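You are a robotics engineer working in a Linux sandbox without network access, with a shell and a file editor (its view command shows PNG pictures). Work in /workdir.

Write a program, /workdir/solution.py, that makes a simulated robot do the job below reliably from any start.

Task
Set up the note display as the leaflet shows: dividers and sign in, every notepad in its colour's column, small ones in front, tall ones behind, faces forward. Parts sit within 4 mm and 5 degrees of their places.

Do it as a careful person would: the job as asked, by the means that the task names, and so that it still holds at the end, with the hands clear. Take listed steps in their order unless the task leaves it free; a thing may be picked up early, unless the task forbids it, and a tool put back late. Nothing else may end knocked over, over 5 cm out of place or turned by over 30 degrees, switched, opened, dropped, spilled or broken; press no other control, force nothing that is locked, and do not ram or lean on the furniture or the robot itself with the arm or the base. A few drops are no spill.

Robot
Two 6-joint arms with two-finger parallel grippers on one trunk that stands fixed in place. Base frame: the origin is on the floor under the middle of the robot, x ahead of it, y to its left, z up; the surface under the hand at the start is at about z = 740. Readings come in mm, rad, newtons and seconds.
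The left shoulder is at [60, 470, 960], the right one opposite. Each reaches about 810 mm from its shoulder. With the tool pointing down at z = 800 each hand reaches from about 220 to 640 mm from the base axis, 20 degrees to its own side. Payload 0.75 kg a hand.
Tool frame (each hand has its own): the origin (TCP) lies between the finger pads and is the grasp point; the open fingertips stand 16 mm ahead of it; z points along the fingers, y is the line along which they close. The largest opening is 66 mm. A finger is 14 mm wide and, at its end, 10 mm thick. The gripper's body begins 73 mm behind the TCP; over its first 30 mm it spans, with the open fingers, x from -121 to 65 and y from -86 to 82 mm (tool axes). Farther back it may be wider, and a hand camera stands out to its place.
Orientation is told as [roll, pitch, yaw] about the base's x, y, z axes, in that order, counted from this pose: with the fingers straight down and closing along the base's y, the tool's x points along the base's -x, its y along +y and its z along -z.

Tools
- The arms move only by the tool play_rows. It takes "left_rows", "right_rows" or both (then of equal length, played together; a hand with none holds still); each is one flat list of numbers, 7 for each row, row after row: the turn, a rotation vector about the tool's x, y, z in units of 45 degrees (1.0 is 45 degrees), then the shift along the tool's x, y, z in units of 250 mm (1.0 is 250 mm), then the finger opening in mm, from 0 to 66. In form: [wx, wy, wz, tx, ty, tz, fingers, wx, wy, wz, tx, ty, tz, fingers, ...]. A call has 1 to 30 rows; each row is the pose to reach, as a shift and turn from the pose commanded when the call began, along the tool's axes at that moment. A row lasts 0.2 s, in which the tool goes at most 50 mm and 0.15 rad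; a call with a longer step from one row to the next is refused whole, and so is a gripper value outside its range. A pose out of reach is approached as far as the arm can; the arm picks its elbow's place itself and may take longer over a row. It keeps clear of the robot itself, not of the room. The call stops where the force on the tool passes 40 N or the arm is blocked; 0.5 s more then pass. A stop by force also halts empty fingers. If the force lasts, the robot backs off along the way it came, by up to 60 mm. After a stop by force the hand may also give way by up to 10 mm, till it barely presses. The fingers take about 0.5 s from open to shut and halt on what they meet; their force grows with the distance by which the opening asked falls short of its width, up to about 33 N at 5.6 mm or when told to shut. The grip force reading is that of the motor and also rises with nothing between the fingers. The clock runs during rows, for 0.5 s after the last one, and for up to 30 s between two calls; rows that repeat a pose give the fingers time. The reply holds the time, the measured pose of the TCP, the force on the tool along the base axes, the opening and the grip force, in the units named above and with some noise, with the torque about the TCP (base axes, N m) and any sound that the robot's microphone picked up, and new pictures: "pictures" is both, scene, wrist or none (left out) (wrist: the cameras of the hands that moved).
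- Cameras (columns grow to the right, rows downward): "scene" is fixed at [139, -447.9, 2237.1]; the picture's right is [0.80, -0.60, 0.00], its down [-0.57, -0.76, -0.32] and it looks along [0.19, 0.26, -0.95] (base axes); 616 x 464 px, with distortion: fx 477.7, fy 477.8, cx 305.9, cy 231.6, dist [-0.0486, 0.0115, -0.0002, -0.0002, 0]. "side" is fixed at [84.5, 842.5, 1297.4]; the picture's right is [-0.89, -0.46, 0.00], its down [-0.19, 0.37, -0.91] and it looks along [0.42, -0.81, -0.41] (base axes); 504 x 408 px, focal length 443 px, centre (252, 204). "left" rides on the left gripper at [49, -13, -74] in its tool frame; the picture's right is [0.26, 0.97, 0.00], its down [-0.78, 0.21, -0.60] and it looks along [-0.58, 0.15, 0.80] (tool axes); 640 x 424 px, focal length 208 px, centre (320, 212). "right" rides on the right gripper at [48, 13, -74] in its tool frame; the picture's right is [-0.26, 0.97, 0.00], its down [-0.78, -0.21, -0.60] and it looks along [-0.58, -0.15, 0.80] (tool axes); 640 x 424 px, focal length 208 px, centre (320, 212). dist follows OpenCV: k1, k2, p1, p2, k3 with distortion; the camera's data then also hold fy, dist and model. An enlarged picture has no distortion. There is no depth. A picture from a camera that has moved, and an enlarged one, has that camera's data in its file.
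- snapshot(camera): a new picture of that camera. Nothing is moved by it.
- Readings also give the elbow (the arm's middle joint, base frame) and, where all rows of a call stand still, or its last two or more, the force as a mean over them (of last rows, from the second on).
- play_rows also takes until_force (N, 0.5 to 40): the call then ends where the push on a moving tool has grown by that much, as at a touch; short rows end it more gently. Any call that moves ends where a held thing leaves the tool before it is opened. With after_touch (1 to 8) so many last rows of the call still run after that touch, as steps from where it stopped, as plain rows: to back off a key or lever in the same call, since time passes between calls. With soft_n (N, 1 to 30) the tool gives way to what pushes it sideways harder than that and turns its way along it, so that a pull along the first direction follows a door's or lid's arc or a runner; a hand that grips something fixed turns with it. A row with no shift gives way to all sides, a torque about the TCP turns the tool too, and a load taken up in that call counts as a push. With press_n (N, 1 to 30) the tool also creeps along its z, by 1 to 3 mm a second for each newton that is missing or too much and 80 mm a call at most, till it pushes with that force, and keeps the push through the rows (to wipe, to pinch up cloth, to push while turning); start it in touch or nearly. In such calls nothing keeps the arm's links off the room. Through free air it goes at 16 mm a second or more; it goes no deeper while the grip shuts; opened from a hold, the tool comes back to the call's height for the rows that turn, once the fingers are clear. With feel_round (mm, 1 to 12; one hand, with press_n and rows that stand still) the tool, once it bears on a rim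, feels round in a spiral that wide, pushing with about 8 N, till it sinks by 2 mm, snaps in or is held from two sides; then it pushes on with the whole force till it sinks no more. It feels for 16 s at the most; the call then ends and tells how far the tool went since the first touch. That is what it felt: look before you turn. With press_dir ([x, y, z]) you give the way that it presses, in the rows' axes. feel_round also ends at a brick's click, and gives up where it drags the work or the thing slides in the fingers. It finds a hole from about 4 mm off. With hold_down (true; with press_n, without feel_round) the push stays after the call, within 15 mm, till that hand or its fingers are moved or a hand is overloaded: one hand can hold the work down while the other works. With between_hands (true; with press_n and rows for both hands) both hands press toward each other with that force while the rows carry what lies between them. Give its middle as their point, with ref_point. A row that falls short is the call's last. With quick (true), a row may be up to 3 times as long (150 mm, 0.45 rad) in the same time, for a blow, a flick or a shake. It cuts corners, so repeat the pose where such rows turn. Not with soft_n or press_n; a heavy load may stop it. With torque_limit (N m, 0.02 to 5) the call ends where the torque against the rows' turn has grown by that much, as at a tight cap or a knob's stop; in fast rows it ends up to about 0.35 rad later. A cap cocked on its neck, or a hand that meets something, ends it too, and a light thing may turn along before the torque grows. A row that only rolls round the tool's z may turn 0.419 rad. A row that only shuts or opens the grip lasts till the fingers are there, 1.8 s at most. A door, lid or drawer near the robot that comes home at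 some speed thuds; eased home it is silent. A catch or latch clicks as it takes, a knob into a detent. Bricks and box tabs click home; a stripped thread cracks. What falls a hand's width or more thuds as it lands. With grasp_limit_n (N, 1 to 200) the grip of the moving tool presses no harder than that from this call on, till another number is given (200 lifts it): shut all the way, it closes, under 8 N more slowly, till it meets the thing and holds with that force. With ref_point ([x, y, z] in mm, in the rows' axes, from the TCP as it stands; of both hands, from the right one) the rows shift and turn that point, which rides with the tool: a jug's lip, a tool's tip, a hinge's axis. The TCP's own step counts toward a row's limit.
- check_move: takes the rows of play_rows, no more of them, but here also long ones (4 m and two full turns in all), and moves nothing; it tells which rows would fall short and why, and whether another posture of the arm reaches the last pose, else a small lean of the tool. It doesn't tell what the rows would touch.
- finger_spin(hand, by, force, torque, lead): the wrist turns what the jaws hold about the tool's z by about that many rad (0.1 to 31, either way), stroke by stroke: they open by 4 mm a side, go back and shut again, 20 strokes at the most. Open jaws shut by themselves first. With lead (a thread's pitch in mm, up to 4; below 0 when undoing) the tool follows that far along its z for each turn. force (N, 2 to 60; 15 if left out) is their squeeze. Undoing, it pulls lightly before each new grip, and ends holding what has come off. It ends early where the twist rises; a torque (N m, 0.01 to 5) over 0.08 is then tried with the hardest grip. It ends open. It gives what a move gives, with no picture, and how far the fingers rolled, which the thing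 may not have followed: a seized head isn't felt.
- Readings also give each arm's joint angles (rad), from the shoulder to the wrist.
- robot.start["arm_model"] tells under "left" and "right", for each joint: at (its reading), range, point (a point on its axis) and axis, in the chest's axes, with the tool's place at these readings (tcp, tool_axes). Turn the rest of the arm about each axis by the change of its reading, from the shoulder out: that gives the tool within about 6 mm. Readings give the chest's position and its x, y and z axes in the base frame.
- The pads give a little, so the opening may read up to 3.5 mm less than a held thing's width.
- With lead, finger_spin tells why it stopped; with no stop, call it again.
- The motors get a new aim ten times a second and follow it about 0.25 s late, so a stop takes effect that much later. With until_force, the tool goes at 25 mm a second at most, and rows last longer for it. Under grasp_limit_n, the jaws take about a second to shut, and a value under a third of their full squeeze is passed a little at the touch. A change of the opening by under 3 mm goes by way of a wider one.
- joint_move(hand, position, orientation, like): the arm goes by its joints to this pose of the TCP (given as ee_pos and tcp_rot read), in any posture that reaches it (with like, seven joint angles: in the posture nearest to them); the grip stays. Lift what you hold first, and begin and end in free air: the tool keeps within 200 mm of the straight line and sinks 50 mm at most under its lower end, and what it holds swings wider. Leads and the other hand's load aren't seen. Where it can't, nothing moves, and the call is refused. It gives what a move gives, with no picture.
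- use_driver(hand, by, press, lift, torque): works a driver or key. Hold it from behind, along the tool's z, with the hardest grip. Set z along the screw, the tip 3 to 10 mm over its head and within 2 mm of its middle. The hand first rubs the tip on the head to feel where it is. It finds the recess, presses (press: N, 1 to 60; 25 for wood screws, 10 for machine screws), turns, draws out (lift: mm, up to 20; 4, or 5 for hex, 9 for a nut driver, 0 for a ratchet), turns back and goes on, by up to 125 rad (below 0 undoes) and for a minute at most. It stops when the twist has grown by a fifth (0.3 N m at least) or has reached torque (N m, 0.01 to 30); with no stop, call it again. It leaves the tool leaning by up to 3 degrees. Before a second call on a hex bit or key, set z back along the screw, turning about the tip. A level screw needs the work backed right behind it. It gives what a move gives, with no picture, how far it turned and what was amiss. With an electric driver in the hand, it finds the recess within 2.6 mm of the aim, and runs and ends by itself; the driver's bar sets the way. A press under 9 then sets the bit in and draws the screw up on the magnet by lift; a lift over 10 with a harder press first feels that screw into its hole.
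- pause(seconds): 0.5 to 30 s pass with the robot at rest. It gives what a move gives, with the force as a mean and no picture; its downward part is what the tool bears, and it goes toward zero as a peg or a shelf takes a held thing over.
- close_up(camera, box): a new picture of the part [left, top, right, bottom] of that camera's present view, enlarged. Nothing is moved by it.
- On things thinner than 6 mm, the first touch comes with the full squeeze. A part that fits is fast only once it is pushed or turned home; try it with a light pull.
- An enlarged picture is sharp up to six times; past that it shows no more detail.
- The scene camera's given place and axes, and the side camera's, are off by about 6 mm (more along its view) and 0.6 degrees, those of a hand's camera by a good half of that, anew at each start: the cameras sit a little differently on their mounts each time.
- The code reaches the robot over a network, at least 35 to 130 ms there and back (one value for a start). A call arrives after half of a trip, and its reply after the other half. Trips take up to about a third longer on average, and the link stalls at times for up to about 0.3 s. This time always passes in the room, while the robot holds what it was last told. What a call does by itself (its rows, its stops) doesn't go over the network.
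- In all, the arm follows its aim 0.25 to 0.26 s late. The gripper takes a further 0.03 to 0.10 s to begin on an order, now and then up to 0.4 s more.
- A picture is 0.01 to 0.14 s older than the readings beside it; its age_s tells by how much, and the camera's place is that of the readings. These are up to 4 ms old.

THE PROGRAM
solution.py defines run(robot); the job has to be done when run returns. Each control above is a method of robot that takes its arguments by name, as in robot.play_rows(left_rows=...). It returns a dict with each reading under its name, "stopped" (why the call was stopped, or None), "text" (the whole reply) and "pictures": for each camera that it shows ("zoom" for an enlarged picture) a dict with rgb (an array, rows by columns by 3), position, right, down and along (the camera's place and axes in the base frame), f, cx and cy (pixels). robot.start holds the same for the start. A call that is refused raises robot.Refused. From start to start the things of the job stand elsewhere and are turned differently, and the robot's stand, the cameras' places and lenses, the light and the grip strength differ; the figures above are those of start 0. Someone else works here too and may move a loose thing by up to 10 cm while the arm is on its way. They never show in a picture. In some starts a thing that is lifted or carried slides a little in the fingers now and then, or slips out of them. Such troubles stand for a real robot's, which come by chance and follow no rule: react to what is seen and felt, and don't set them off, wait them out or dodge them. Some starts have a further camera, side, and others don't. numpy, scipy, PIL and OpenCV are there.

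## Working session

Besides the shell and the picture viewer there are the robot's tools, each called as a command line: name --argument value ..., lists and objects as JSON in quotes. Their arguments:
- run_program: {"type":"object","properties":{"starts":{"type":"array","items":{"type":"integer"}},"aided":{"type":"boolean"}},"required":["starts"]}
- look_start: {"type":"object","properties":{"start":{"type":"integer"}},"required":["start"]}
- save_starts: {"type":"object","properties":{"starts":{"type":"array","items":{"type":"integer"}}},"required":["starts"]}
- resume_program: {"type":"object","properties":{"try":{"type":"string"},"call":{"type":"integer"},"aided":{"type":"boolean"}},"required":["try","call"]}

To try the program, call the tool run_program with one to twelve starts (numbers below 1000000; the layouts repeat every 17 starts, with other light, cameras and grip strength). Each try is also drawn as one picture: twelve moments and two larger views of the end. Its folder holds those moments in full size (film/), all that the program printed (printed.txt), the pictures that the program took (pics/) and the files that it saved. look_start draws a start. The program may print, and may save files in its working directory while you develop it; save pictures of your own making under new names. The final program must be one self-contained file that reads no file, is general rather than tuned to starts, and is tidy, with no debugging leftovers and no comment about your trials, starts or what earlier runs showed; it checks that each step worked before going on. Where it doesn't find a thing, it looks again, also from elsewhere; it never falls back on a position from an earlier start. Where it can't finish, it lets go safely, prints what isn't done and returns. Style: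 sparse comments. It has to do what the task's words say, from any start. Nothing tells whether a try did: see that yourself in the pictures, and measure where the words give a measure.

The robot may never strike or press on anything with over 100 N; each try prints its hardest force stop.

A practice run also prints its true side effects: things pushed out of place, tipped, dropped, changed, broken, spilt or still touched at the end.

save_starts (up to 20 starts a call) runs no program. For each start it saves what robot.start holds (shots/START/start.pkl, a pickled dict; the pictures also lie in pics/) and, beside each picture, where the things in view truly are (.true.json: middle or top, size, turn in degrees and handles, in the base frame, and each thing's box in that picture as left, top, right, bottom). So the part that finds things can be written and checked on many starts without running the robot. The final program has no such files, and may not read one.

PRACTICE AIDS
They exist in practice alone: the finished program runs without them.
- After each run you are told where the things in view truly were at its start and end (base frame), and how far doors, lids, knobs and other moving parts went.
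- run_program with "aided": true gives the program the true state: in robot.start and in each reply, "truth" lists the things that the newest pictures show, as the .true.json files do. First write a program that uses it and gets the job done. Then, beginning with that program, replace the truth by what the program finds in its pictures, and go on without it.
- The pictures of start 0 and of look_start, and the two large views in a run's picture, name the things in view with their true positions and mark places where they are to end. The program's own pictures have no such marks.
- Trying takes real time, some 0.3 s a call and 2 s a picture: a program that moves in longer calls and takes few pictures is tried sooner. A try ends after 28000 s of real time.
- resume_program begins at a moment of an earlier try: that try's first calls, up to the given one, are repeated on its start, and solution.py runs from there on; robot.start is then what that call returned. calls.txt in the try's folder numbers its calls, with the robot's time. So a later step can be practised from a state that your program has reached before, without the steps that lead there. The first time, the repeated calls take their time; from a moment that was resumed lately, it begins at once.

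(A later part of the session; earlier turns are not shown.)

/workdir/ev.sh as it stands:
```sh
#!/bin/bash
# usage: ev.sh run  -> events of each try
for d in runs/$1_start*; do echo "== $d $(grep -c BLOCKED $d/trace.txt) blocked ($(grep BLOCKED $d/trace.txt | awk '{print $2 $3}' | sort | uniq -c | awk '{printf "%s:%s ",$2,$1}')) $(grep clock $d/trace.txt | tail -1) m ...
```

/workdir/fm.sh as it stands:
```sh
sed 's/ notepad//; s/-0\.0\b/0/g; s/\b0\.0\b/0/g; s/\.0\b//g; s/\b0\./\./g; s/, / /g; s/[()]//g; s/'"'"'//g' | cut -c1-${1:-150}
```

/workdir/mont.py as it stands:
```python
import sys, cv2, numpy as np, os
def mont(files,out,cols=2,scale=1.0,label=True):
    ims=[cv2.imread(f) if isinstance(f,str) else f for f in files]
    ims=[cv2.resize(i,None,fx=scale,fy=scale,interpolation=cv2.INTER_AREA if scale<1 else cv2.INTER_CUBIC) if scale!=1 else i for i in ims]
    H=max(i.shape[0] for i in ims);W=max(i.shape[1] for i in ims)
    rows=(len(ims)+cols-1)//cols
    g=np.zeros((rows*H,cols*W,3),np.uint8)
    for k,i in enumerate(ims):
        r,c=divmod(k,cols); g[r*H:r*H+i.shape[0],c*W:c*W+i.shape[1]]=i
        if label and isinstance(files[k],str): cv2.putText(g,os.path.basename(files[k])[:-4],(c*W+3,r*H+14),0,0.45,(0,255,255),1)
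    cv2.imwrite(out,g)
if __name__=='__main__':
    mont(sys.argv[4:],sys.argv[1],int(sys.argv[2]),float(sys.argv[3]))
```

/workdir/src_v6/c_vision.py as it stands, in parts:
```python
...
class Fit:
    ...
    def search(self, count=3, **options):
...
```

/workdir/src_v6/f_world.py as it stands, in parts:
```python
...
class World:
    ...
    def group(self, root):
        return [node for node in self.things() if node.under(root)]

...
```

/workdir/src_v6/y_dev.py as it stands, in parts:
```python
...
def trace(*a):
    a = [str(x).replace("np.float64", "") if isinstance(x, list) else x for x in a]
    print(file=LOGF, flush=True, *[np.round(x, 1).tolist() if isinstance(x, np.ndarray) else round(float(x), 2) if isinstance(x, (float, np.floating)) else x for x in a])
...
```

```bash
cd /workdir && for r in 020 022 035; do ./ev.sh $r 8 2>/dev/null | cut -c1-150; done
```

```text
== runs/020_start1 8 blocked (17.3[-0.1,:1 19.3[-0.4,:1 19.3[-0.5,:2 70[-0.6,:1 70[0.2,:1 70[1.1,:1 83.4[-0.1,:1 ) clock 2007.3 cpu 838.59 call 1339 m
TROUBLE no grasp found for the pink tall [0 65.9 0.1 8.6] [518.7 119.5 746] call 457
rack 0.79 [0 0 0 0 0 0]
FOUND pink tall 1.23 rack [0 -0.1 -0.1 518.2 118.8 745.8] T[-1.7 -0.3 0]
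TROUBLE no grasp found for the pink tall [0.1 65.9 0.1 66] [518.2 118.8 745.8] call 478
rack 0.79 [0 0 0 0 0 0]
FOUND pink tall 1.24 rack [0 -0.1 0 518.5 118.8 745.9] T[-1.4 -0.3 0.1]
TROUBLE no grasp found for the pink tall [0.1 65.9 0 66] [518.5 118.8 745.9] call 499
rack 0.79 [0 0 0 0 0 0]
== runs/020_start4 11 blocked (17.3[0.1,:1 17.3[0.2,:2 17.3[0.4,:1 17.3[0.6,:1 19[-0.6,:1 21.5[-0.2,:2 21.5[-0.5,:1 58.8[-0.2,:1 83.4[0.1,:1 ) clock 3
TROUBLE the yellow tall does not go in [0.1 66.1 31.7 0] [500.6 42 803.6] call 333
TROUBLE no grasp found for the pink tall [0.1 65.5 0.1 8.7] [508.2 167.6 746] call 513
rack 0.72 [0 0 0 0 0 0]
FOUND pink tall 1.16 rack [-0.1 -0.3 -1.7 508.4 167.4 746.1] T[1.3 -0.6 0.3]
TROUBLE no grasp found for the pink tall [0 65.5 0.1 65.9] [508.4 167.4 746.1] call 547
rack 0.72 [0 0 0 0 0 0]
FOUND pink tall 1.1 rack [0 0 -1.7 507.8 167.5 746.6] T[1.1 -0.6 0.8]
TROUBLE no grasp found for the pink tall [0.1 65.5 0.1 65.9] [507.8 167.5 746.6] call 614
== runs/020_start5 5 blocked (17.3[0.2,:1 19[-0.0,:1 19[-0.4,:1 70[0.3,:1 83.4[0.1,:1 ) clock 2356.1 cpu 945.6 call 1376 min review  0.5 0.5 [
TROUBLE no grasp found for the blue tall [0.1 65.5 0 8.5] [438.6 127.3 746] call 304
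rack 0.66 [0 0 0 0 0 0]
FOUND blue tall 1.2 rack [-0.2 -0.3 0.2 439.2 126.7 746.7] T[2.7 -0.7 0.9]
TROUBLE no grasp found for the blue tall [0.1 65.5 0.1 66.1] [439.2 126.7 746.7] call 326
rack 0.66 [0 0 0 0 0 0]
FOUND blue tall 1.18 rack [-0.4 -0.3 0.2 439.6 125.9 745.1] T[3.1 -1.3 -0.7]
TROUBLE no grasp found for the pink tall [0 66.1 0.1 8.9] [479.4 127.9 746] call 477
rack 0.64 [0 0 0 0 0 0]
== runs/020_start6 18 blocked (17.3[-0.1,:2 17.3[-0.2,:1 17.3[-0.3,:2 17.3[-0.6,:1 17.3[-1.1,:1 17.3[0.1,:1 17.3[0.3,:1 17.3[0.4,:1 17.3[0.5,:1 17.3[0
TROUBLE the sign does not go in [0 65.8 33 3.4] [603.1 -84.3 917.3] call 1242
TROUBLE the sign does not go in [0.1 65.8 32.9 3.4] [601.4 -86.4 912.5] call 1350
== runs/020_start7 2 blocked (17.3[-0.9,:1 60[0.6,:1 ) clock 1450.1 cpu 523.67 call 1049 min review  0.48 0.5 [
== runs/020_start8 8 blocked (17.3[0.3,:1 19.3[-0.2,:1 21.5[0.1,:1 38.9[0.2,:1 58.8[0.1,:1 70[0.8,:1 83.4[-0.1,:1 83.4[0.1,:1 ) clock 2050.0 cpu 786.9
TROUBLE the divider has slid in the fingers [0.1 66 32.8 4] [514.9 -87.1 849.7] call 145
TROUBLE no grasp found for the pink tall [0.1 65.9 0.1 8.8] [547.7 184.3 746] call 522
rack 0.6 [0 0 0 0 0 0]
FOUND pink tall 1.1 rack [-0.1 -0.4 -0.5 547.7 183.9 746.2] T[0 -0.8 0.4]
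TROUBLE no grasp found for the pink tall [0.1 65.9 0 65.8] [547.7 183.9 746.2] call 543
rack 0.62 [0 0 0 0 0 0]
FOUND pink tall 1.2 rack [0 -0.3 -0.5 547.7 184.2 746.2] T[0.1 -0.6 0.4]
TROUBLE no grasp found for the pink tall [0 65.9 0 65.8] [547.7 184.2 746.2] call 564
== runs/022_start26 8 blocked (divider3:1 sign1:4 small0:2 tall0:1 ) clock 1221.4 cpu 207.14 call 1220 min review  0.81 0.0 [
TROUBLE the yellow small has slid in the fingers [27.2 0.1 0 66.1] [469.9 36.3 825] call 871
== runs/022_start27 1 blocked (tall0:1 ) clock 851.4 cpu 145.69 call 830 min review 
TROUBLE the yellow square has slid in the fingers [28 0.2 0 65.4] [460.5 4 847.1] call 569
TROUBLE the blue small slipped in the fingers [22.5 0.2 0.1 8.4] [358.3 96.4 792.8] call 848
FOUND blue small 1.63 astray [15.8 0.1 -0.1 358.9 114.5 756.7] 
TROUBLE the blue small has slid in the fingers [0.2 65.8 27.7 0.1] [418.7 -126.4 820.2] call 907
TROUBLE the blue small slipped in the fingers [0.2 65.8 22.3 0.1] [368.2 26.8 989] call 909
TROUBLE the blue small has slid in the fingers [0.1 65.8 22.3 0.1] [423.8 -78.4 836.9] call 941
== runs/022_start28 7 blocked (divider3:3 sign1:2 small0:1 tall1:1 ) clock 1257.7 cpu 212.14 call 1236 min review  0.79 0.0 [
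TROUBLE the divider has slid in the fingers [0 65.6 33.6 4] [517.9 -86.8 837.5] call 160
TROUBLE the blue tall has slid in the fingers [33.2 0 0 66.1] [420 30.8 852.2] call 426
== runs/022_start29 3 blocked (sign1:1 small1:2 ) clock 1204.5 cpu 211.37 call 1150 min review  0.72 0.0 [
TROUBLE the yellow square slipped in the fingers [0 0.6 0.1 8.4] [459.3 110.1 756.7] call 575
TROUBLE the blue small has slid in the fingers [26.7 0 0 65.5] [413.2 -95.4 825.1] call 899
== runs/022_start30 4 blocked (divider0:1 divider1:1 sign1:1 small0:1 ) clock 1033.1 cpu 183.82 call 1065 min review  0.81 0.0 [
== runs/022_start31 24 blocked (divider1:1 divider3:7 square1:6 tall0:4 tall1:6 ) STOPPED left stopped in row 3 (left hand): the force on the tool pas
TROUBLE the divider has slid in the fingers [0.1 65.9 28.2 4] [655.6 -296.5 866.9] call 77
STOPPED right stopped in row 7 right hand: the held thing left the tool; the commanded pose is now the measured one clock: 99.2
TROUBLE the divider slipped in the fingers [0 65.9 19 0.1] [599.8 -669.4 908.3] call 80
TROUBLE the divider was not found [0 65.9 0.1 65.9] [609.8 -42.9 790.5] call 127
TROUBLE the divider was not found [0.1 65.9 0.1 65.9] [637.4 -6.4 816.6] call 175
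TROUBLE the divider was not found [0.1 65.9 0.1 65.9] [625.5 63 802] call 229
TROUBLE the divider was not found [0 65.9 0.1 65.9] [646.5 -32.7 778.8] call 277
TROUBLE the divider was not found [0 65.9 0 65.9] [646.9 -39.7 793.4] call 326
== runs/022_start32 4 blocked (divider0:1 sign0:1 sign1:2 ) clock 1418.8 cpu 262.9 call 1293 min review  0.78 0.0 [
TROUBLE the green tall has slid in the fingers [0 65.6 20.7 0.3] [551.7 -139.1 882.3] call 453
TROUBLE the green square slipped in the fingers [16.2 0.1 0.1 7.9] [394.6 15.2 895.6] call 715
FOUND green square 1.81 astray [-19.8 -88.3 -20.2 407.1 247.5 744.5] 
TROUBLE no grasp found for the green square [0.1 66 0.1 66.2] [407.1 247.5 744.5] call 753
FOUND green square 1.81 astray [-19.9 -88.4 -20.1 407 247.5 744.6] 
TROUBLE no grasp found for the green square [0.1 66 0 66.2] [407 247.5 744.6] call 776
FOUND green square 1.81 astray [-19.9 -88.4 -20.1 407 247.6 744.6] 
TROUBLE no grasp found for the green square [0 66 0.1 66.2] [407 247.6 744.6] call 799
== runs/022_start33 2 blocked (sign1:1 square1:1 ) clock 1233.3 cpu 199.08 call 1141 min review  0.77 0.0 [
TROUBLE the yellow square slipped in the fingers [0.3 1 0.1 8.2] [489.9 181.7 769.5] call 545
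TROUBLE the yellow small has slid in the fingers [31 0 0.1 65.9] [461.5 47.1 822.8] call 853
== runs/035_start34 11 blocked (sign0:1 square1:1 tall0:3 tall1:6 ) clock 1636.2 cpu 314.47 call 1569 min review  0.8 0.0 [
TROUBLE the yellow tall slipped in the fingers [0 65.8 14.8 0] [590.5 -342.2 790.4] call 273
STOPPED right stopped in row 1 right hand: the held thing left the tool; the commanded pose is now the
FOUND yellow tall 1.36 astray [-14.5 -0.1 0.3 592.1 -352.1 755.8] 
TROUBLE the yellow tall does not go in [20.4 2.9 0 65.6] [555.5 36.9 813.1] call 522
TROUBLE the yellow tall is not seen in the hand [20.1 0 0.1 65.6] [554 37.1 881.6] call 555
TROUBLE the blue tall has slid in the fingers [20.2 9.4 0.1 65.6] [427 24.5 870.5] call 634
TROUBLE the pink tall is not where it was [0.1 20.8 0.1 8.8] [534 155.5 746] call 770
rack 0.59 [0 0 0 0 0 0]
== runs/035_start35 3 blocked (sign1:1 tall0:2 ) clock 1248.1 cpu 238.19 call 1187 min review  0.79 0.0 [
TROUBLE the green small has slid in the fingers [0.2 66.1 33.1 0] [410.4 -182.2 826.2] call 878
TROUBLE the pink small slipped in the fingers [0.1 66.1 25.2 0.1] [409.7 -269 834.6] call 943
FOUND pink small 1.51 astray [88.5 18.5 18.9 323.7 25.2 779.1] 
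== runs/035_start36 0 blocked () clock 1170.7 cpu 205.57 call 1098 min review  0.8 0.0 [
== runs/035_start37 1 blocked (tall0:1 ) clock 1147.8 cpu 201.91 call 1097 min review  0.8 0.0 [
== runs/035_start38 1 blocked (sign1:1 ) clock 1123.0 cpu 205.67 call 1069 min review  0.81 0.0 [
== runs/035_start39 2 blocked (divider0:1 sign1:1 ) clock 1070.1 cpu 192.79 call 1016 min review  0.77 0.0 [
== runs/035_start40 6 blocked (sign1:1 small0:1 small1:2 square0:1 tall1:1 ) clock 1343.4 cpu 235.38 call 1251 min review  0.79 0.0 [
TROUBLE the blue small does not go in [22.2 0.2 0.1 66] [477.6 -53.6 760.2] call 978
TROUBLE the sign has slid in the fingers [22.6 3.5 0 66] [428.4 55.1 916.6] call 1166
== runs/035_start41 3 blocked (sign0:1 sign1:1 small0:1 ) clock 1113.9 cpu 199.97 call 1094 min review  0.81 0.0 [
TROUBLE the green tall has slid in the fingers [0 65.8 22.4 0] [455.4 -120.8 871] call 413
```

```bash
cd /workdir && python3 - <<'E'
import glob,re
for d in sorted(glob.glob('runs/0[23][025]_start*')):
    try: L=open(d+'/trace.txt').read().split('\n')
    except: continue
    closed=''
    for i,l in enumerate(L):
        if l.startswith('CLOSED'): closed=' '.join(l.split()[1:3])+' '+re.search(r' (-?[\d.]+) ([\d.]+) \[',l).group(0)
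        if l.startswith('INHAND'):
            v=[float(x) for x in re.findall(r'-?[\d.]+',l)][1:]
            if max(map(abs,v[3:]))>3 or max(map(abs,v[:3]))>4: print(d[5:],closed,'slid',v)
        if l.startswith('TROUBLE') and 'slipped' in l: print(d[5:],closed,'OUT',l.split('fingers')[-1][:60])
E
```

```text
020_start1 sign 3.4  3.4 32.9 [ slid [-0.8, 0.8, 0.4, -3.3, 0.5, -0.8]
020_start4 green square  0.0 31.2 [ slid [-0.2, 0.3, 0.1, 1.0, 0.0, -3.2]
020_start4 yellow small  0.2 31.8 [ slid [-0.3, -4.5, -0.4, -1.2, -0.1, -0.5]
020_start5 sign 3.2  3.2 23.5 [ slid [0.0, -3.7, 0.2, -3.9, -0.7, -4.6]
020_start6 pink tall  0.0 32.8 [ slid [-0.1, -0.5, 0.3, -2.8, 0.2, -3.7]
020_start6 yellow small  0.1 30.9 [ slid [0.1, 0.3, 0.8, -4.0, -0.3, -1.1]
020_start7 divider 4.2  4.2 22.9 [ slid [-0.2, -4.9, -0.1, -1.8, 0.0, -2.1]
020_start7 yellow tall  0.2 22.8 [ slid [-0.3, -4.3, 0.1, -3.5, 0.1, -4.2]
020_start8 divider 4.1  4.1 33.0 [ slid [-0.4, -0.4, 0.3, -3.8, 0.1, -6.0]
020_start8 divider 4.3  4.3 33.3 [ slid [-0.3, -0.2, 0.2, -1.4, 0.2, -5.5]
020_start8 green square  0.0 31.8 [ slid [-0.1, 0.3, 0.0, 0.7, 0.0, -3.2]
022_start26 yellow small  0.1 27.1 [ slid [0.2, -0.9, 0.4, -6.9, -0.2, -1.7]
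022_start27 yellow square  0.2 27.7 [ slid [-0.2, -15.7, 0.2, 6.6, -0.4, -11.9]
022_start27 blue small  0.2 28.1 [ OUT  [(22.5, 0.2), (0.1, 8.4)] [358.3, 96.4, 792.8] call 848
022_start27 blue small  0.2 29.1 [ slid [0.8, -10.6, -0.4, -10.5, 0.7, -15.4]
022_start27 blue small  0.2 29.1 [ OUT  [(0.2, 65.8), (22.3, 0.1)] [368.2, 26.8, 989.0] call 909
022_start27 blue small  0.2 29.1 [ slid [-1.1, 0.9, 1.4, 21.7, -0.0, -8.0]
022_start28 divider 4.1  4.1 32.7 [ slid [0.4, -2.2, -0.0, -7.7, 0.3, -18.4]
022_start28 blue tall  0.0 33.5 [ slid [0.1, -0.3, -0.1, -7.4, -0.3, -7.5]
022_start28 green tall  0.4 33.2 [ slid [0.0, -0.8, 0.0, -3.5, 0.1, -3.0]
022_start28 green small  0.0 32.4 [ slid [-0.3, -0.3, -0.2, 0.6, 0.2, -3.4]
022_start29 yellow square  0.1 26.8 [ OUT  [(0.0, 0.6), (0.1, 8.4)] [459.3, 110.1, 756.7] call 575
022_start29 pink square  0.0 25.9 [ slid [0.1, -0.4, 0.0, -0.5, 0.1, -5.2]
022_start29 yellow small  0.1 27.3 [ slid [-0.0, -1.6, 0.0, -0.3, 0.1, -4.7]
022_start29 blue small  0.3 26.8 [ slid [0.5, -4.7, -0.4, 1.8, -3.2, -5.4]
022_start29 sign 3.3  3.3 26.8 [ slid [1.0, -0.1, -0.7, -1.1, -3.1, 1.3]
022_start30 sign 3.3  3.3 32.6 [ slid [-0.9, 0.2, 0.2, 0.2, 0.1, 4.7]
022_start31 divider 4.0  4.0 27.8 [ slid [-1.8, 0.3, -1.8, -5.8, -0.9, 13.3]
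022_start31 divider 4.0  4.0 27.8 [ OUT  [(0.0, 65.9), (19.0, 0.1)] [599.8, -669.4, 908.3] call 80
022_start31 divider 4.3  4.3 27.9 [ slid [-0.3, 0.0, -0.1, 2.5, 0.0, -3.6]
022_start31 blue tall  0.0 28.3 [ slid [0.3, -4.9, -0.0, 4.3, -0.4, 2.1]
022_start31 pink tall  9.6 28.2 [ slid [0.3, 2.3, -0.2, 11.4, 0.1, -0.5]
022_start31 yellow square  0.0 26.4 [ slid [3.7, -0.9, -10.8, 0.2, -0.4, 1.8]
022_start32 divider 4.1  4.1 20.9 [ slid [-0.4, -0.4, 0.3, -2.0, 0.2, -3.7]
022_start32 green tall  0.4 20.9 [ slid [-0.1, -0.4, -0.4, -4.9, 0.1, -3.8]
022_start32 pink tall  0.1 20.7 [ slid [-0.2, 0.2, 0.2, -3.2, 0.2, -1.5]
022_start32 green square  0.1 20.3 [ OUT  [(16.2, 0.1), (0.1, 7.9)] [394.6, 15.2, 895.6] call 715
022_start32 yellow small  0.2 20.0 [ slid [0.0, -0.1, 0.3, -5.0, -0.2, -1.0]
022_start33 yellow square  0.0 27.8 [ OUT  [(0.3, 1.0), (0.1, 8.2)] [489.9, 181.7, 769.5] call 545
022_start33 yellow small  0.0 31.1 [ slid [-0.0, -0.2, 0.3, -5.9, -0.4, -2.0]
035_start34 yellow tall  0.7 19.2 [ OUT  [(0.0, 65.8), (14.8, 0.0)] [590.5, -342.2, 790.4] call 273
035_start34 yellow tall  0.2 19.9 [ slid [0.2, -1.9, 0.5, -2.1, 0.3, -4.7]
035_start34 blue tall  9.5 19.8 [ slid [1.7, -0.8, -1.4, -7.6, 0.4, -11.3]
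035_start34 pink tall  0.2 19.8 [ slid [-0.3, 0.3, 0.1, -3.2, 0.0, -2.4]
035_start34 green square  0.0 19.4 [ slid [0.0, 0.7, 0.2, -8.6, -0.4, -6.0]
035_start34 blue small  0.0 19.6 [ slid [-0.1, -3.8, 0.2, -1.7, -0.4, -6.4]
035_start34 sign 3.2  3.2 19.7 [ slid [0.3, -0.1, 0.2, -9.5, -0.1, 5.4]
035_start35 green small  0.0 32.3 [ slid [-0.2, 0.3, 0.0, -0.2, 0.1, -8.7]
035_start35 pink small  0.1 30.9 [ OUT  [(0.1, 66.1), (25.2, 0.1)] [409.7, -269.0, 834.6] call 943
035_start35 pink small  9.0 33.0 [ slid [0.2, -1.4, -0.2, 0.9, 0.3, -3.6]
035_start36 sign 3.3  3.3 23.0 [ slid [0.4, -0.7, 0.1, -5.1, -0.2, -1.8]
035_start36 sign 3.2  3.2 22.7 [ slid [-1.1, -0.4, 0.4, 1.3, -0.4, 3.6]
035_start38 green tall  0.5 32.7 [ slid [-0.1, 0.1, 0.1, -3.1, 0.1, -4.9]
035_start38 yellow small  0.0 31.2 [ slid [0.0, -0.4, 0.4, -5.4, -0.2, -1.1]
035_start38 pink small  0.1 30.8 [ slid [0.2, -4.1, 0.3, -1.4, 0.3, -1.0]
035_start40 pink tall  0.3 22.4 [ slid [-0.1, -0.1, 0.2, -2.2, 0.2, -3.7]
035_start40 yellow small  0.0 22.2 [ slid [0.0, -0.1, 0.3, -5.0, -0.3, -1.3]
035_start40 sign 3.5  3.5 22.8 [ slid [0.3, 0.5, 0.2, -7.7, -1.1, 5.1]
035_start41 divider 4.1  4.1 22.8 [ slid [-0.2, -4.2, 0.0, 1.0, -0.1, -0.6]
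035_start41 green tall  0.5 22.7 [ slid [-0.0, -0.2, -0.4, -1.7, 0.1, -13.6]
```

```bash
cd /workdir && cat src/e_arm.py
```

```text
class Trouble(Exception):
    pass


class Lost(Trouble):
    pass


class Regression:
    """A Gaussian process over an arm's postures: a linear part, and one that holds only near a posture."""

    def __init__(self, length, most):
        self.length, self.most, self.seen, self.factor = length, most, [], None

    def near(self, a, b):
        d = norm((a[:, None] - b) * [1, 1, 1, .5, .5, .3], axis=2) / self.length
        return (1 + d) * np.exp(-d)

    def add(self, q, linear, local, value, noise):
        self.seen.append((q, linear, local, value, noise))
        if len(self.seen) > self.most:
            Q = np.array([s[0] for s in self.seen])
            del self.seen[np.triu(self.near(Q, Q), 1)[:self.most // 2].sum(1).argmax()]
        qs, linear, local, values, noises = zip(*self.seen)
        self.Q, self.linear, self.local, self.n = np.array(qs), np.vstack(linear), np.vstack(local), len(value)
        K = np.kron(self.near(self.Q, self.Q), np.ones((self.n, self.n))) * (self.local @ self.local.T)
        self.factor = cho_factor(K + self.linear @ self.linear.T + block_diag(*noises))
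        self.weights = cho_solve(self.factor, np.concatenate(values))

    def link(self, q, linear, local):
        return linear @ self.linear.T + np.repeat(self.near(q[None], self.Q), self.n) * (local @ self.local.T)

    def mean(self, q, linear, local):
        return self.link(q, linear, local) @ self.weights if self.seen else np.zeros(len(linear))

    def doubt(self, q, linear, local):
        K = linear @ linear.T + local @ local.T
        if self.seen:
            link = self.link(q, linear, local)
            K = K - link @ cho_solve(self.factor, link.T)
        return K


class Arm:
    """One arm. It learns how far its true pose is from its readings, and how far each joint trails its command."""

    def __init__(self, robot, hand):
        self.robot, self.hand, self.joints = robot, hand, Joints(robot.start, hand)
        self.side = self.joints.side
        self.tool = Node(np.eye(4), None, hand_shape(self.side))
        self.fingers = [Node(np.eye(4), self.tool, finger_shape(k)) for k in (-1, 1)]
        self.links = [Node(np.eye(4), None, LINK) for _ in range(2)]
        self.bodies = [self.tool] + self.fingers + self.links
        self.camera = Node(inv(tool_pose(robot.start, hand)) @ camera_pose(robot.start['pictures'][hand]), self.tool)
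        self.error = Regression(.25, 70)
        self.lags = [Regression(.2, 40) for _ in range(6)]
        self.grip, self.held, self.command, self.way, self.stopped = 66., None, None, np.ones(6), None
        self.empty_force, self.least_force, self.retreat = 0., 0., None
        self.update(robot.start)

    def update(self, reply):
        self.read, self.q = tool_pose(reply, self.hand), np.array(reply[self.hand + '_joint angles'])[JOINTS]
        self.opening, self.force = reply[self.hand + '_opening'], reply[self.hand + '_finger_force']
        self.tool.T = moved(self.read, self.error.mean(*self.error_terms(self.q)))
        for k, finger in zip((-1, 1), self.fingers):
            finger.T = shift(y=k * self.opening / 2)
        for link, T in zip(self.links, self.joints.links(self.q)):
            link.T = T

    def error_terms(self, q):
        T, J = self.joints.forward(q)
        base = np.eye(6)
        base[3:, :3] = np.cross(T[:3, 3] - [450, 0, TABLE], np.eye(3))
        own = np.kron(np.eye(2), T[:3, :3])
        return (q, np.c_[J * .035, base * np.repeat([.008, 8], 3), own * np.repeat([.01, 2.5], 3)],
                np.c_[J * .002, np.diag(np.repeat([.007, 1.5], 3))])

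    def doubt(self):
        """The spread of the tool's true pose, in its own axes."""
        own = np.kron(np.eye(2), self.tool.T[:3, :3])
        K = own.T @ self.error.doubt(*self.error_terms(self.q)) @ own
        return np.linalg.cholesky(2 * K + np.diag(np.repeat([.006, 1.], 3)) ** 2)

    def learn(self, L):
        """Takes the tool's present pose, with this spread, as seen."""
        L = np.kron(np.eye(2), self.tool.T[:3, :3]) @ L
        self.error.add(*self.error_terms(self.q), gap(self.read, self.tool.T), L @ L.T + np.diag(np.repeat([.001, .15], 3)) ** 2)

    def lag_terms(self, q, way):
        T, J = self.joints.forward(q)
        load = (J[5] + np.cross(J[:3].T, T[:3, :3] @ self.joints.wrist * .7)[:, 2]) / 500
        usual = -way * FRICTION - SAG * load * np.where(way * load > 0, 1, [1, .07, -.2, 1, 1, 1])
        return usual, [(q, np.array([[1, w, g, w * g]]) * s, np.array([[1, w]]) * .6 * s)
                       for w, g, s in zip(way, load, [.001, .004, .003, .002, .002, .002])]

    def lag(self, q, way):
        usual, terms = self.lag_terms(q, way)
        return usual + [r.mean(*t)[0] for r, t in zip(self.lags, terms)]

    def lag_now(self):
        J = self.joints.forward(self.q)[1] * WEIGHTS[:, None]
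        return np.linalg.solve(J.T @ J + 4 * np.eye(6), J.T @ (gap(self.command, self.read) * WEIGHTS))

    def posture(self, T, q=None):
        """The joint angles at which the tool truly has this pose."""
        q = self.joints.solve(T, self.q if q is None else q)
        for _ in range(2):
            q = self.joints.solve(moved(T, -self.error.mean(*self.error_terms(q))), q)
        return q

    def best_posture(self, T):
        """A posture for this pose, wherever the arm is now, or None if it is out of reach."""
        q = self.posture(T, self.joints.guess(moved(T, -self.error.mean(*self.error_terms(self.joints.guess(T))))))
        return q if norm(gap(self.true_pose(self.joints.limited(q)), T) * WEIGHTS) < 1 else None

    def ghost(self, T, opening):
        tool = Node(T, None, self.tool.shape)
        return [tool] + [Node(shift(y=k * opening / 2), tool, REACHING[k]) for k in (-1, 1)]

    def ghost_at(self, q):
        """The whole arm, with what it holds, in this posture."""
        hand = self.ghost(self.true_pose(q), self.opening if self.held else self.grip)
        held = [Node(self.held.T, hand[0], self.held.shape)] if self.held else []
        return hand + held + [Node(T, None, LINK) for T in self.joints.links(q)]

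    def true_pose(self, q):
        return moved(self.joints.forward(q)[0], self.error.mean(*self.error_terms(q)))

    def jump(self, T, q=None):
        """Goes by the joints through free air, to the posture nearest to this one; afterwards the command is known."""
        angles = Rotation.from_matrix(T[:3, :3] @ DOWN).as_euler('xyz')
        like = {} if q is None else {'like': np.insert(q, 2, 0).tolist()}
        try:
            reply = self.robot.joint_move(hand=self.hand, position=T[:3, 3].tolist(), orientation=angles.tolist(), **like)
        except self.robot.Refused as refusal:
            trace('REFUSED', refusal)  # dev
            return False
        return self.arrive(reply, T)

    def arrive(self, reply, command):
        self.update(reply)
        self.stopped, self.command = reply['stopped'], self.read if reply['stopped'] else command
        if self.stopped: trace('STOPPED', self.hand, reply['stopped'][:90])  # dev
        if self.held and self.opening < 2 and self.force < self.least_force:
            self.least_force = -np.inf
            raise Trouble(f'the {self.held} slipped in the fingers')
        return not self.stopped

    def commands(self, postures, free):
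        """The poses to command so that the joints pass through these postures in spite of their friction."""
        here = self.joints.solve(self.read, self.q)
        lag, turned_at, last, out = self.lag_now(), here.copy(), here, []
        total = np.abs(np.diff([here] + list(postures), axis=0)).sum(0)
        for q in postures:
            going = free & (total > .001) & (np.abs(q - last) > 1e-5)
            way = np.where(going, np.sign(q - last), self.way)
            turned_at = np.where(way != self.way, last, turned_at)
            lag, last, self.way = np.where(going, self.lag(q, way), lag), q, way
            T, J = self.joints.forward(q)
            out.append(moved(T, -J @ lag))
        return out, going, turned_at

    def play(self, poses, **options):
        path = []
        for T in poses:
            last = path[-1] if path else self.command
            step = untwist(inv(last) @ T)
            n = int(max(norm(step[:3]) / .14, norm(step[3:]) / 47)) + 1
            path += [blend(last, T, (i + 1) / n) for i in range(n)]
        while path:
            part, path = path[:30], path[30:]
            rows = [np.r_[untwist(inv(self.command) @ T) / np.repeat([np.pi / 4, 250], 3), self.grip] for T in part]
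            reply = self.robot.play_rows(**{self.hand + '_rows': np.ravel(rows).tolist()}, **options)
            if not self.arrive(reply, part[-1]):
                return False
            if 'out of reach' in reply['text'] or norm(gap(self.command, self.read) * WEIGHTS) > 50:
                # A row that falls short ends the call, and leaves the command unknown.
                trace('SHORT', self.hand, gap(self.command, self.read) * WEIGHTS, self.q, [l[:150] for l in reply['text'].split('\n') if not re.match(r'(left|right)[_ ](ee|tcp|ft|open|fing|joint|elb)|chest|clock', l)])  # dev
                self.command = self.read
                self.jump(self.read, self.q)
                return False
        return True

    def follow(self, postures, touching=False, free=True):
        poses, going, turned_at = self.commands(postures, free)
        if not self.play(poses):
            return False
        MOVES.append((self.hand, touching, self.q, turned_at, postures[-1], self.joints.solve(self.read, self.q), going, self.way, self.lag_now(), self.lag_terms(self.q, self.way)[0], len(postures)))  # dev
        usual, terms = self.lag_terms(self.q, self.way)
        if not touching and np.abs(self.lag_now() - usual).max() < .03:
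            now = self.joints.solve(self.read, self.q)
            for j, miss in enumerate(self.lag_now() - usual):
                went, asked = ((q - turned_at)[j] * self.way[j] for q in (now, postures[-1]))
                if went > .002 or (asked > .002 and going[j]):
                    stuck = 0 if went > .002 else .002 * self.way[j]
                    self.lags[j].add(*terms[j], [miss - stuck], np.eye(1) * (1.2 * SCATTER[j]) ** 2)
        return True

    def travel(self, postures):
        """Follows postures through free air. Where the wrist is nearly straight, rows may take it the wrong way round."""
        for straight, run in itertools.groupby(postures, lambda q: abs(q[4]) < .2):
            run = list(run)
            if not (all(self.jump(self.commands([q], True)[0][0], q) for q in run[::-3][::-1]) if straight else self.follow(run)):
                return False
        return True

    def line(self, *goals, step=20., touching=False):
        """Takes the tool along straight lines through these true poses."""
        postures, last, q = [], self.tool.T, self.q
        for T in goals:
            d = untwist(inv(last) @ T)
            n = int(max(norm(d[:3]) * 300, norm(d[3:])) / step) + 1
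            for i in range(n):
                q = self.posture(blend(last, T, (i + 1) / n), q)
                postures.append(q)
            last = T
        return self.follow(postures, touching)

    def swing(self, *stops, step=30.):
        """The postures that take the joints evenly through these."""
        stops = np.array((self.q,) + stops)
        places = [self.joints.forward(q)[0] for q in stops]
        lengths = [max(norm(d[:3]) * 300, norm(d[3:]), 1) for d in map(gap, places, places[1:])]
        along = np.cumsum([0] + list(np.maximum(lengths, np.abs(np.diff(stops, axis=0)).max(1) * 300)))
        s = np.linspace(0, 1, int(along[-1] / step) + 4)[1:]
        s = along[-1] * (.5 * s + .5 * s * s * (3 - 2 * s))
        return np.array([np.interp(s, along, angles) for angles in stops.T]).T

    def measure(self, T, point, within, degrees):
        """The way to this pose and the joints' effect on it, at a point of the tool and in units of the tolerance."""
        W = np.eye(6)
        W[3:, :3] = np.cross(self.tool.T[:3, :3] @ point, np.eye(3))
        W /= np.r_[np.broadcast_to(degrees, 3) * DEG, within][:, None]
        return W @ gap(self.tool.T, T), W @ self.joints.forward(self.q)[1]

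    def nudge(self, T, point=(0, 0, 0), within=(1, 1, 1), degrees=1., touching=False):
        """A short move by those joints that help more than their friction harms."""
        miss, J = self.measure(T, point, within, degrees)
        options = []
        for used in list(itertools.product((0, 1), repeat=6))[1:]:
            dq = np.linalg.lstsq(J * used, miss, rcond=None)[0]
            scatter = used * np.where(np.sign(dq) == self.way, SCATTER, 1.6 * SCATTER)
            options.append((norm(J @ dq - miss) ** 2 + norm(J * scatter) ** 2, tuple(dq), used))
        cost, dq, used = min(options)
        s = np.linspace(0, 1, int(norm(gap(self.tool.T, T)[3:]) / 5) + 2)[1:, None]
        return self.follow(self.joints.solve(self.read, self.q) + s * dq, touching, np.array(used, bool))

    def settle(self, T, point=(0, 0, 0), within=(1, 1, 1), degrees=1., tries=4, touching=False):
        """Corrects the pose till that point of the tool is within so many mm (base axes); gives the miss in these units."""
        for k in range(tries + 1):
            miss = np.abs(self.measure(T, point, within, degrees)[0]).max()
            if miss < 1 or k == tries:
                trace('  settled', k, self.measure(T, point, (1, 1, 1), 1)[0])  # dev
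                return miss
            if not self.nudge(T, point, within, degrees, touching):
                return np.inf

    def squeeze(self, opening, **options):
        self.grip = float(min(opening, 66))
        return self.play([self.command] * 2, **options)

    def shut_on(self, thick):
        """Shuts the fingers and tells whether they met something so thick. A card shows only in the motor's force."""
        self.squeeze(0)
        self.least_force = min(.9 * self.force, 1.12 * self.empty_force)
        return abs(self.opening - thick) < 1.8 + thick / 15 and self.force > 1.03 * self.empty_force

    def withdraw(self, step=8.):
        """Goes back the way the hand came, out of a slot or off a part."""
        if self.retreat is not None:
            if self.held is None and self.grip == 0:
                self.squeeze(self.opening + 12)
            self.line(self.retreat, step=step, touching=step < 10)
            self.retreat = None

    def view(self, points=None):
        """A picture of the hand's camera; with points, a close one of them."""
        if points is None:
            reply = self.robot.snapshot(camera=self.hand)
            self.wide = View(reply['pictures'][self.hand], self.camera)
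            return self.wide
        return close_view(self.robot, self.hand, self.wide, points)
```

```bash
cd /workdir && grep -E '^(SEEK|  locate|FOUND|  review|rack)' runs/036_start1/trace.txt | ./fm.sh 230 | sed -n '1,200p' | grep -vE 'review.* 0 \[' | awk 'NR<=14 || /sign/' | head -40; echo; grep -E '^(SEEK|  locate|FOUND|  review|rack)' runs/036_start4/trace.txt | ./fm.sh 230 | grep -A8 'SEEK yellow small' | head -14
```

```text
SEEK pink tall [379.1 40.4 924.1] [2748 [501 130 770] 1817 [504 113 766] 1250 [566 116 741] 1071 [566 112 740] 400 [379 40 740] 300 [519 120 813]]
  review blue tall .37 .81 astray False
  locate pink tall [.14 .8 .51 .44 .58 .37] [.2 -27.3 .4 520.1 118.5 757.9] [40 41 42 43 44]
  review blue tall .78 0 astray False
  locate pink tall [.03 .23 .17 .31 .15 .14] [-54 109.7 131.3 703.8 81.3 778.5] [53 54 55 56 57]
  review blue tall .82 0 astray False
  locate pink tall [-.48 -.49 -.52 -.51 -.01] [-99.2 -23.6 -29.3 377.8 -109 797] [66 67 68 69 70]
  locate pink tall [-.72 .53 .61 .86 .82 .79] [-8.3 58.1 153 573.9 -269.6 775.4] [79 80 81 82 83]
FOUND pink tall .86 astray [-8.3 58.1 153 573.9 -269.6 775.4] T?
SEEK pink tall [573.9 -269.6 775.4] [2979 [504 137 763] 2000 [513 -265 857] 1779 [507 115 763] 1262 [566 117 740] 1084 [565 112 740] 400 [574 -270 740]]
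  review blue tall .81 0 astray False
  locate pink tall [.09 1.22 1.22 1.18 1.23 .49] [-174.8 -.6 -42.4 473 118.1 849.2] [92 93 94 95 96]
FOUND pink tall 1.23 astray [-174.8 -.6 -42.4 473 118.1 849.2] T?
SEEK blue square [486.1 -385.6 792.3] [2083 [495 -393 763] 2000 [485 -384 797] 1080 [493 -373 763] 400 [486 -386 740] 300 [471 -89 821]]
SEEK sign [380.7 -16.9 910.7] [4798 [466 280 740] 1355 [565 116 741] 1147 [565 110 740] 1063 [486 100 767] 993 [516 -392 764] 870 [472 -395 763]]
  locate sign [1.6 1.61 1.4 1.31 .87] [-1 1.1 87.3 447.1 247.8 746.3] [200 201 202 203]
FOUND sign 1.61 rack [-1 1.1 87.3 447.1 247.8 746.3] T[-2.7 -.4 .5]
SEEK sign [561 -133 894.9] [4225 [613 -107 749] 2000 [559 -132 937] 1901 [452 232 759] 1320 [566 116 740] 1147 [566 110 740] 1017 [489 97 767]]
  locate sign [.4 .35 .65 .38 1.41] [0 -51.8 .2 619.5 -77.5 741.4] [259 260 261 262 263]
FOUND sign 1.41 astray [0 -51.8 .2 619.5 -77.5 741.4] T?
SEEK sign [619.5 -77.5 741.4] [6965 [620 -105 746] 1889 [451 232 759] 1773 [621 -6 741] 1320 [566 116 740] 1122 [565 110 740] 1007 [516 -392 764]]
  locate sign [.7 .67 .62 .63 .57] [-22 53.1 -.5 567.6 -132.1 819.3] [272 273 274 275 276]
  locate sign [-.56 .23 .2 .22 .22 .24] [26 -19 27.3 517.4 286.3 829.8] [285 286 287 288 289]
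  locate sign [1 .49 .73 .86 .74] [1.2 -26.6 .4 630.1 -75.2 740.5] [298 299 300 301 302]
  locate sign [.05 .34 .06 .13 .19] [-.8 -18.6 -.8 685.4 144.8 744.8] [311 312 313 314 315]
  locate sign [.13 .24 -.03 .14 -.06] [-9 -5 76 546.2 -332.2 735.7] [324 325 326 327 328]
FOUND sign 1 astray [1.2 -26.6 .4 630.1 -75.2 740.5] T?

SEEK yellow small [418.2 40.3 833.7] [2810 [543 -345 746] 2323 [542 -346 747] 2000 [419 40 788] 1988 [470 -345 772] 1542 [470 -342 776] 1161 [307 -358 763]]
  review pink square .83 0 [0 0 0 0 0 0] False
  review blue square .75 0 [0 0 0 0 0 0] False
  review green tall .76 0 [0 0 0 0 0 0] False
  review divider .81 0 [0 0 0 0 0 0] False
  review divider .81 0 [0 0 0 0 0 0] False
  locate yellow small [.33 .29 .31 .27 .22] [21.5 2.8 -174.2 562.4 -335.6 742.5] [123 124 125 126 127 128]
  review pink small .7 0 [0 0 0 0 0 0] False
  review blue small .82 0 [0 0 0 0 0 0] False
```

```bash
cd /workdir && grep -E '^(SEEK|  locate|FOUND|rack)' runs/036_start4/trace.txt | ./fm.sh 230 | grep -A5 'SEEK yellow small' | cut -c1-150; ls runs/036_start4/ov | sed -n '135,145p' | tr '\n' ' '; python3 mont.py v/a.png 3 0.7 runs/036_start1/ov/09[2-4].jpg runs/036_start4/ov/13[7-9].jpg
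```

```text
SEEK yellow small [418.2 40.3 833.7] [2810 [543 -345 746] 2323 [542 -346 747] 2000 [419 40 788] 1988 [470 -345 772] 1542 [470 -342 776] 1161 [307 -358
  locate yellow small [.33 .29 .31 .27 .22] [21.5 2.8 -174.2 562.4 -335.6 742.5] [123 124 125 126 127 128]
  locate yellow small [-.47 .39 .27 .76 -.04 -.19] [179.5 -.3 -.2 498.6 39.5 873.9] [137 138 139 140 141 142]
  locate yellow small [.04 1.25 .01 -.1 .79] [-88.9 -8.4 8.1 474.7 -375.9 802] [151 152 153 154 155 156]
FOUND yellow small 1.25 astray [-88.9 -8.4 8.1 474.7 -375.9 802] T?
SEEK sign [366.4 -17.8 914] [15974 [393 263 751] 15852 [393 264 751] 2612 [343 61 740] 2076 [340 67 740] 1953 [261 -367 740] 1928 [261 -366 740]]
135.jpg 136.jpg 137.jpg 138.jpg 139.jpg 140.jpg 141.jpg 142.jpg 143.jpg 144.jpg 145.jpg 
```

View /workdir/v/a.png

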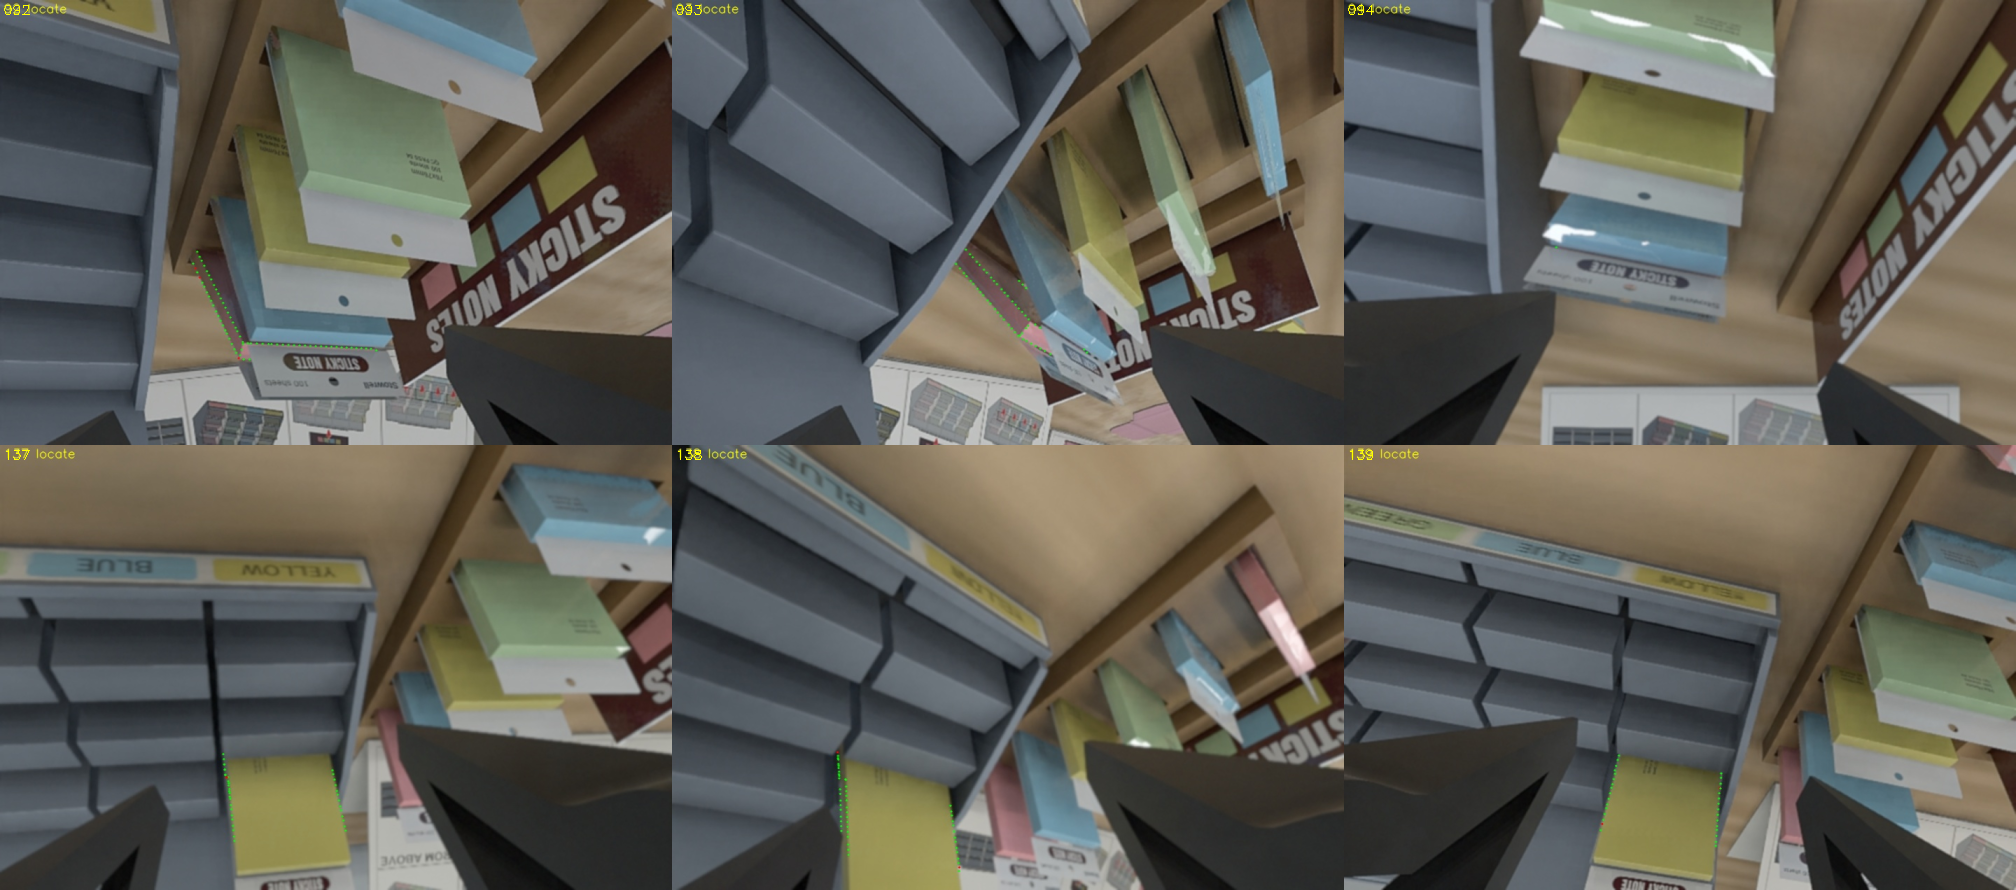

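```bash
cd /workdir && python3 mont.py v/a.png 3 0.55 runs/036_start4/ov/15[1-6].jpg
```

```text
(no output)
```

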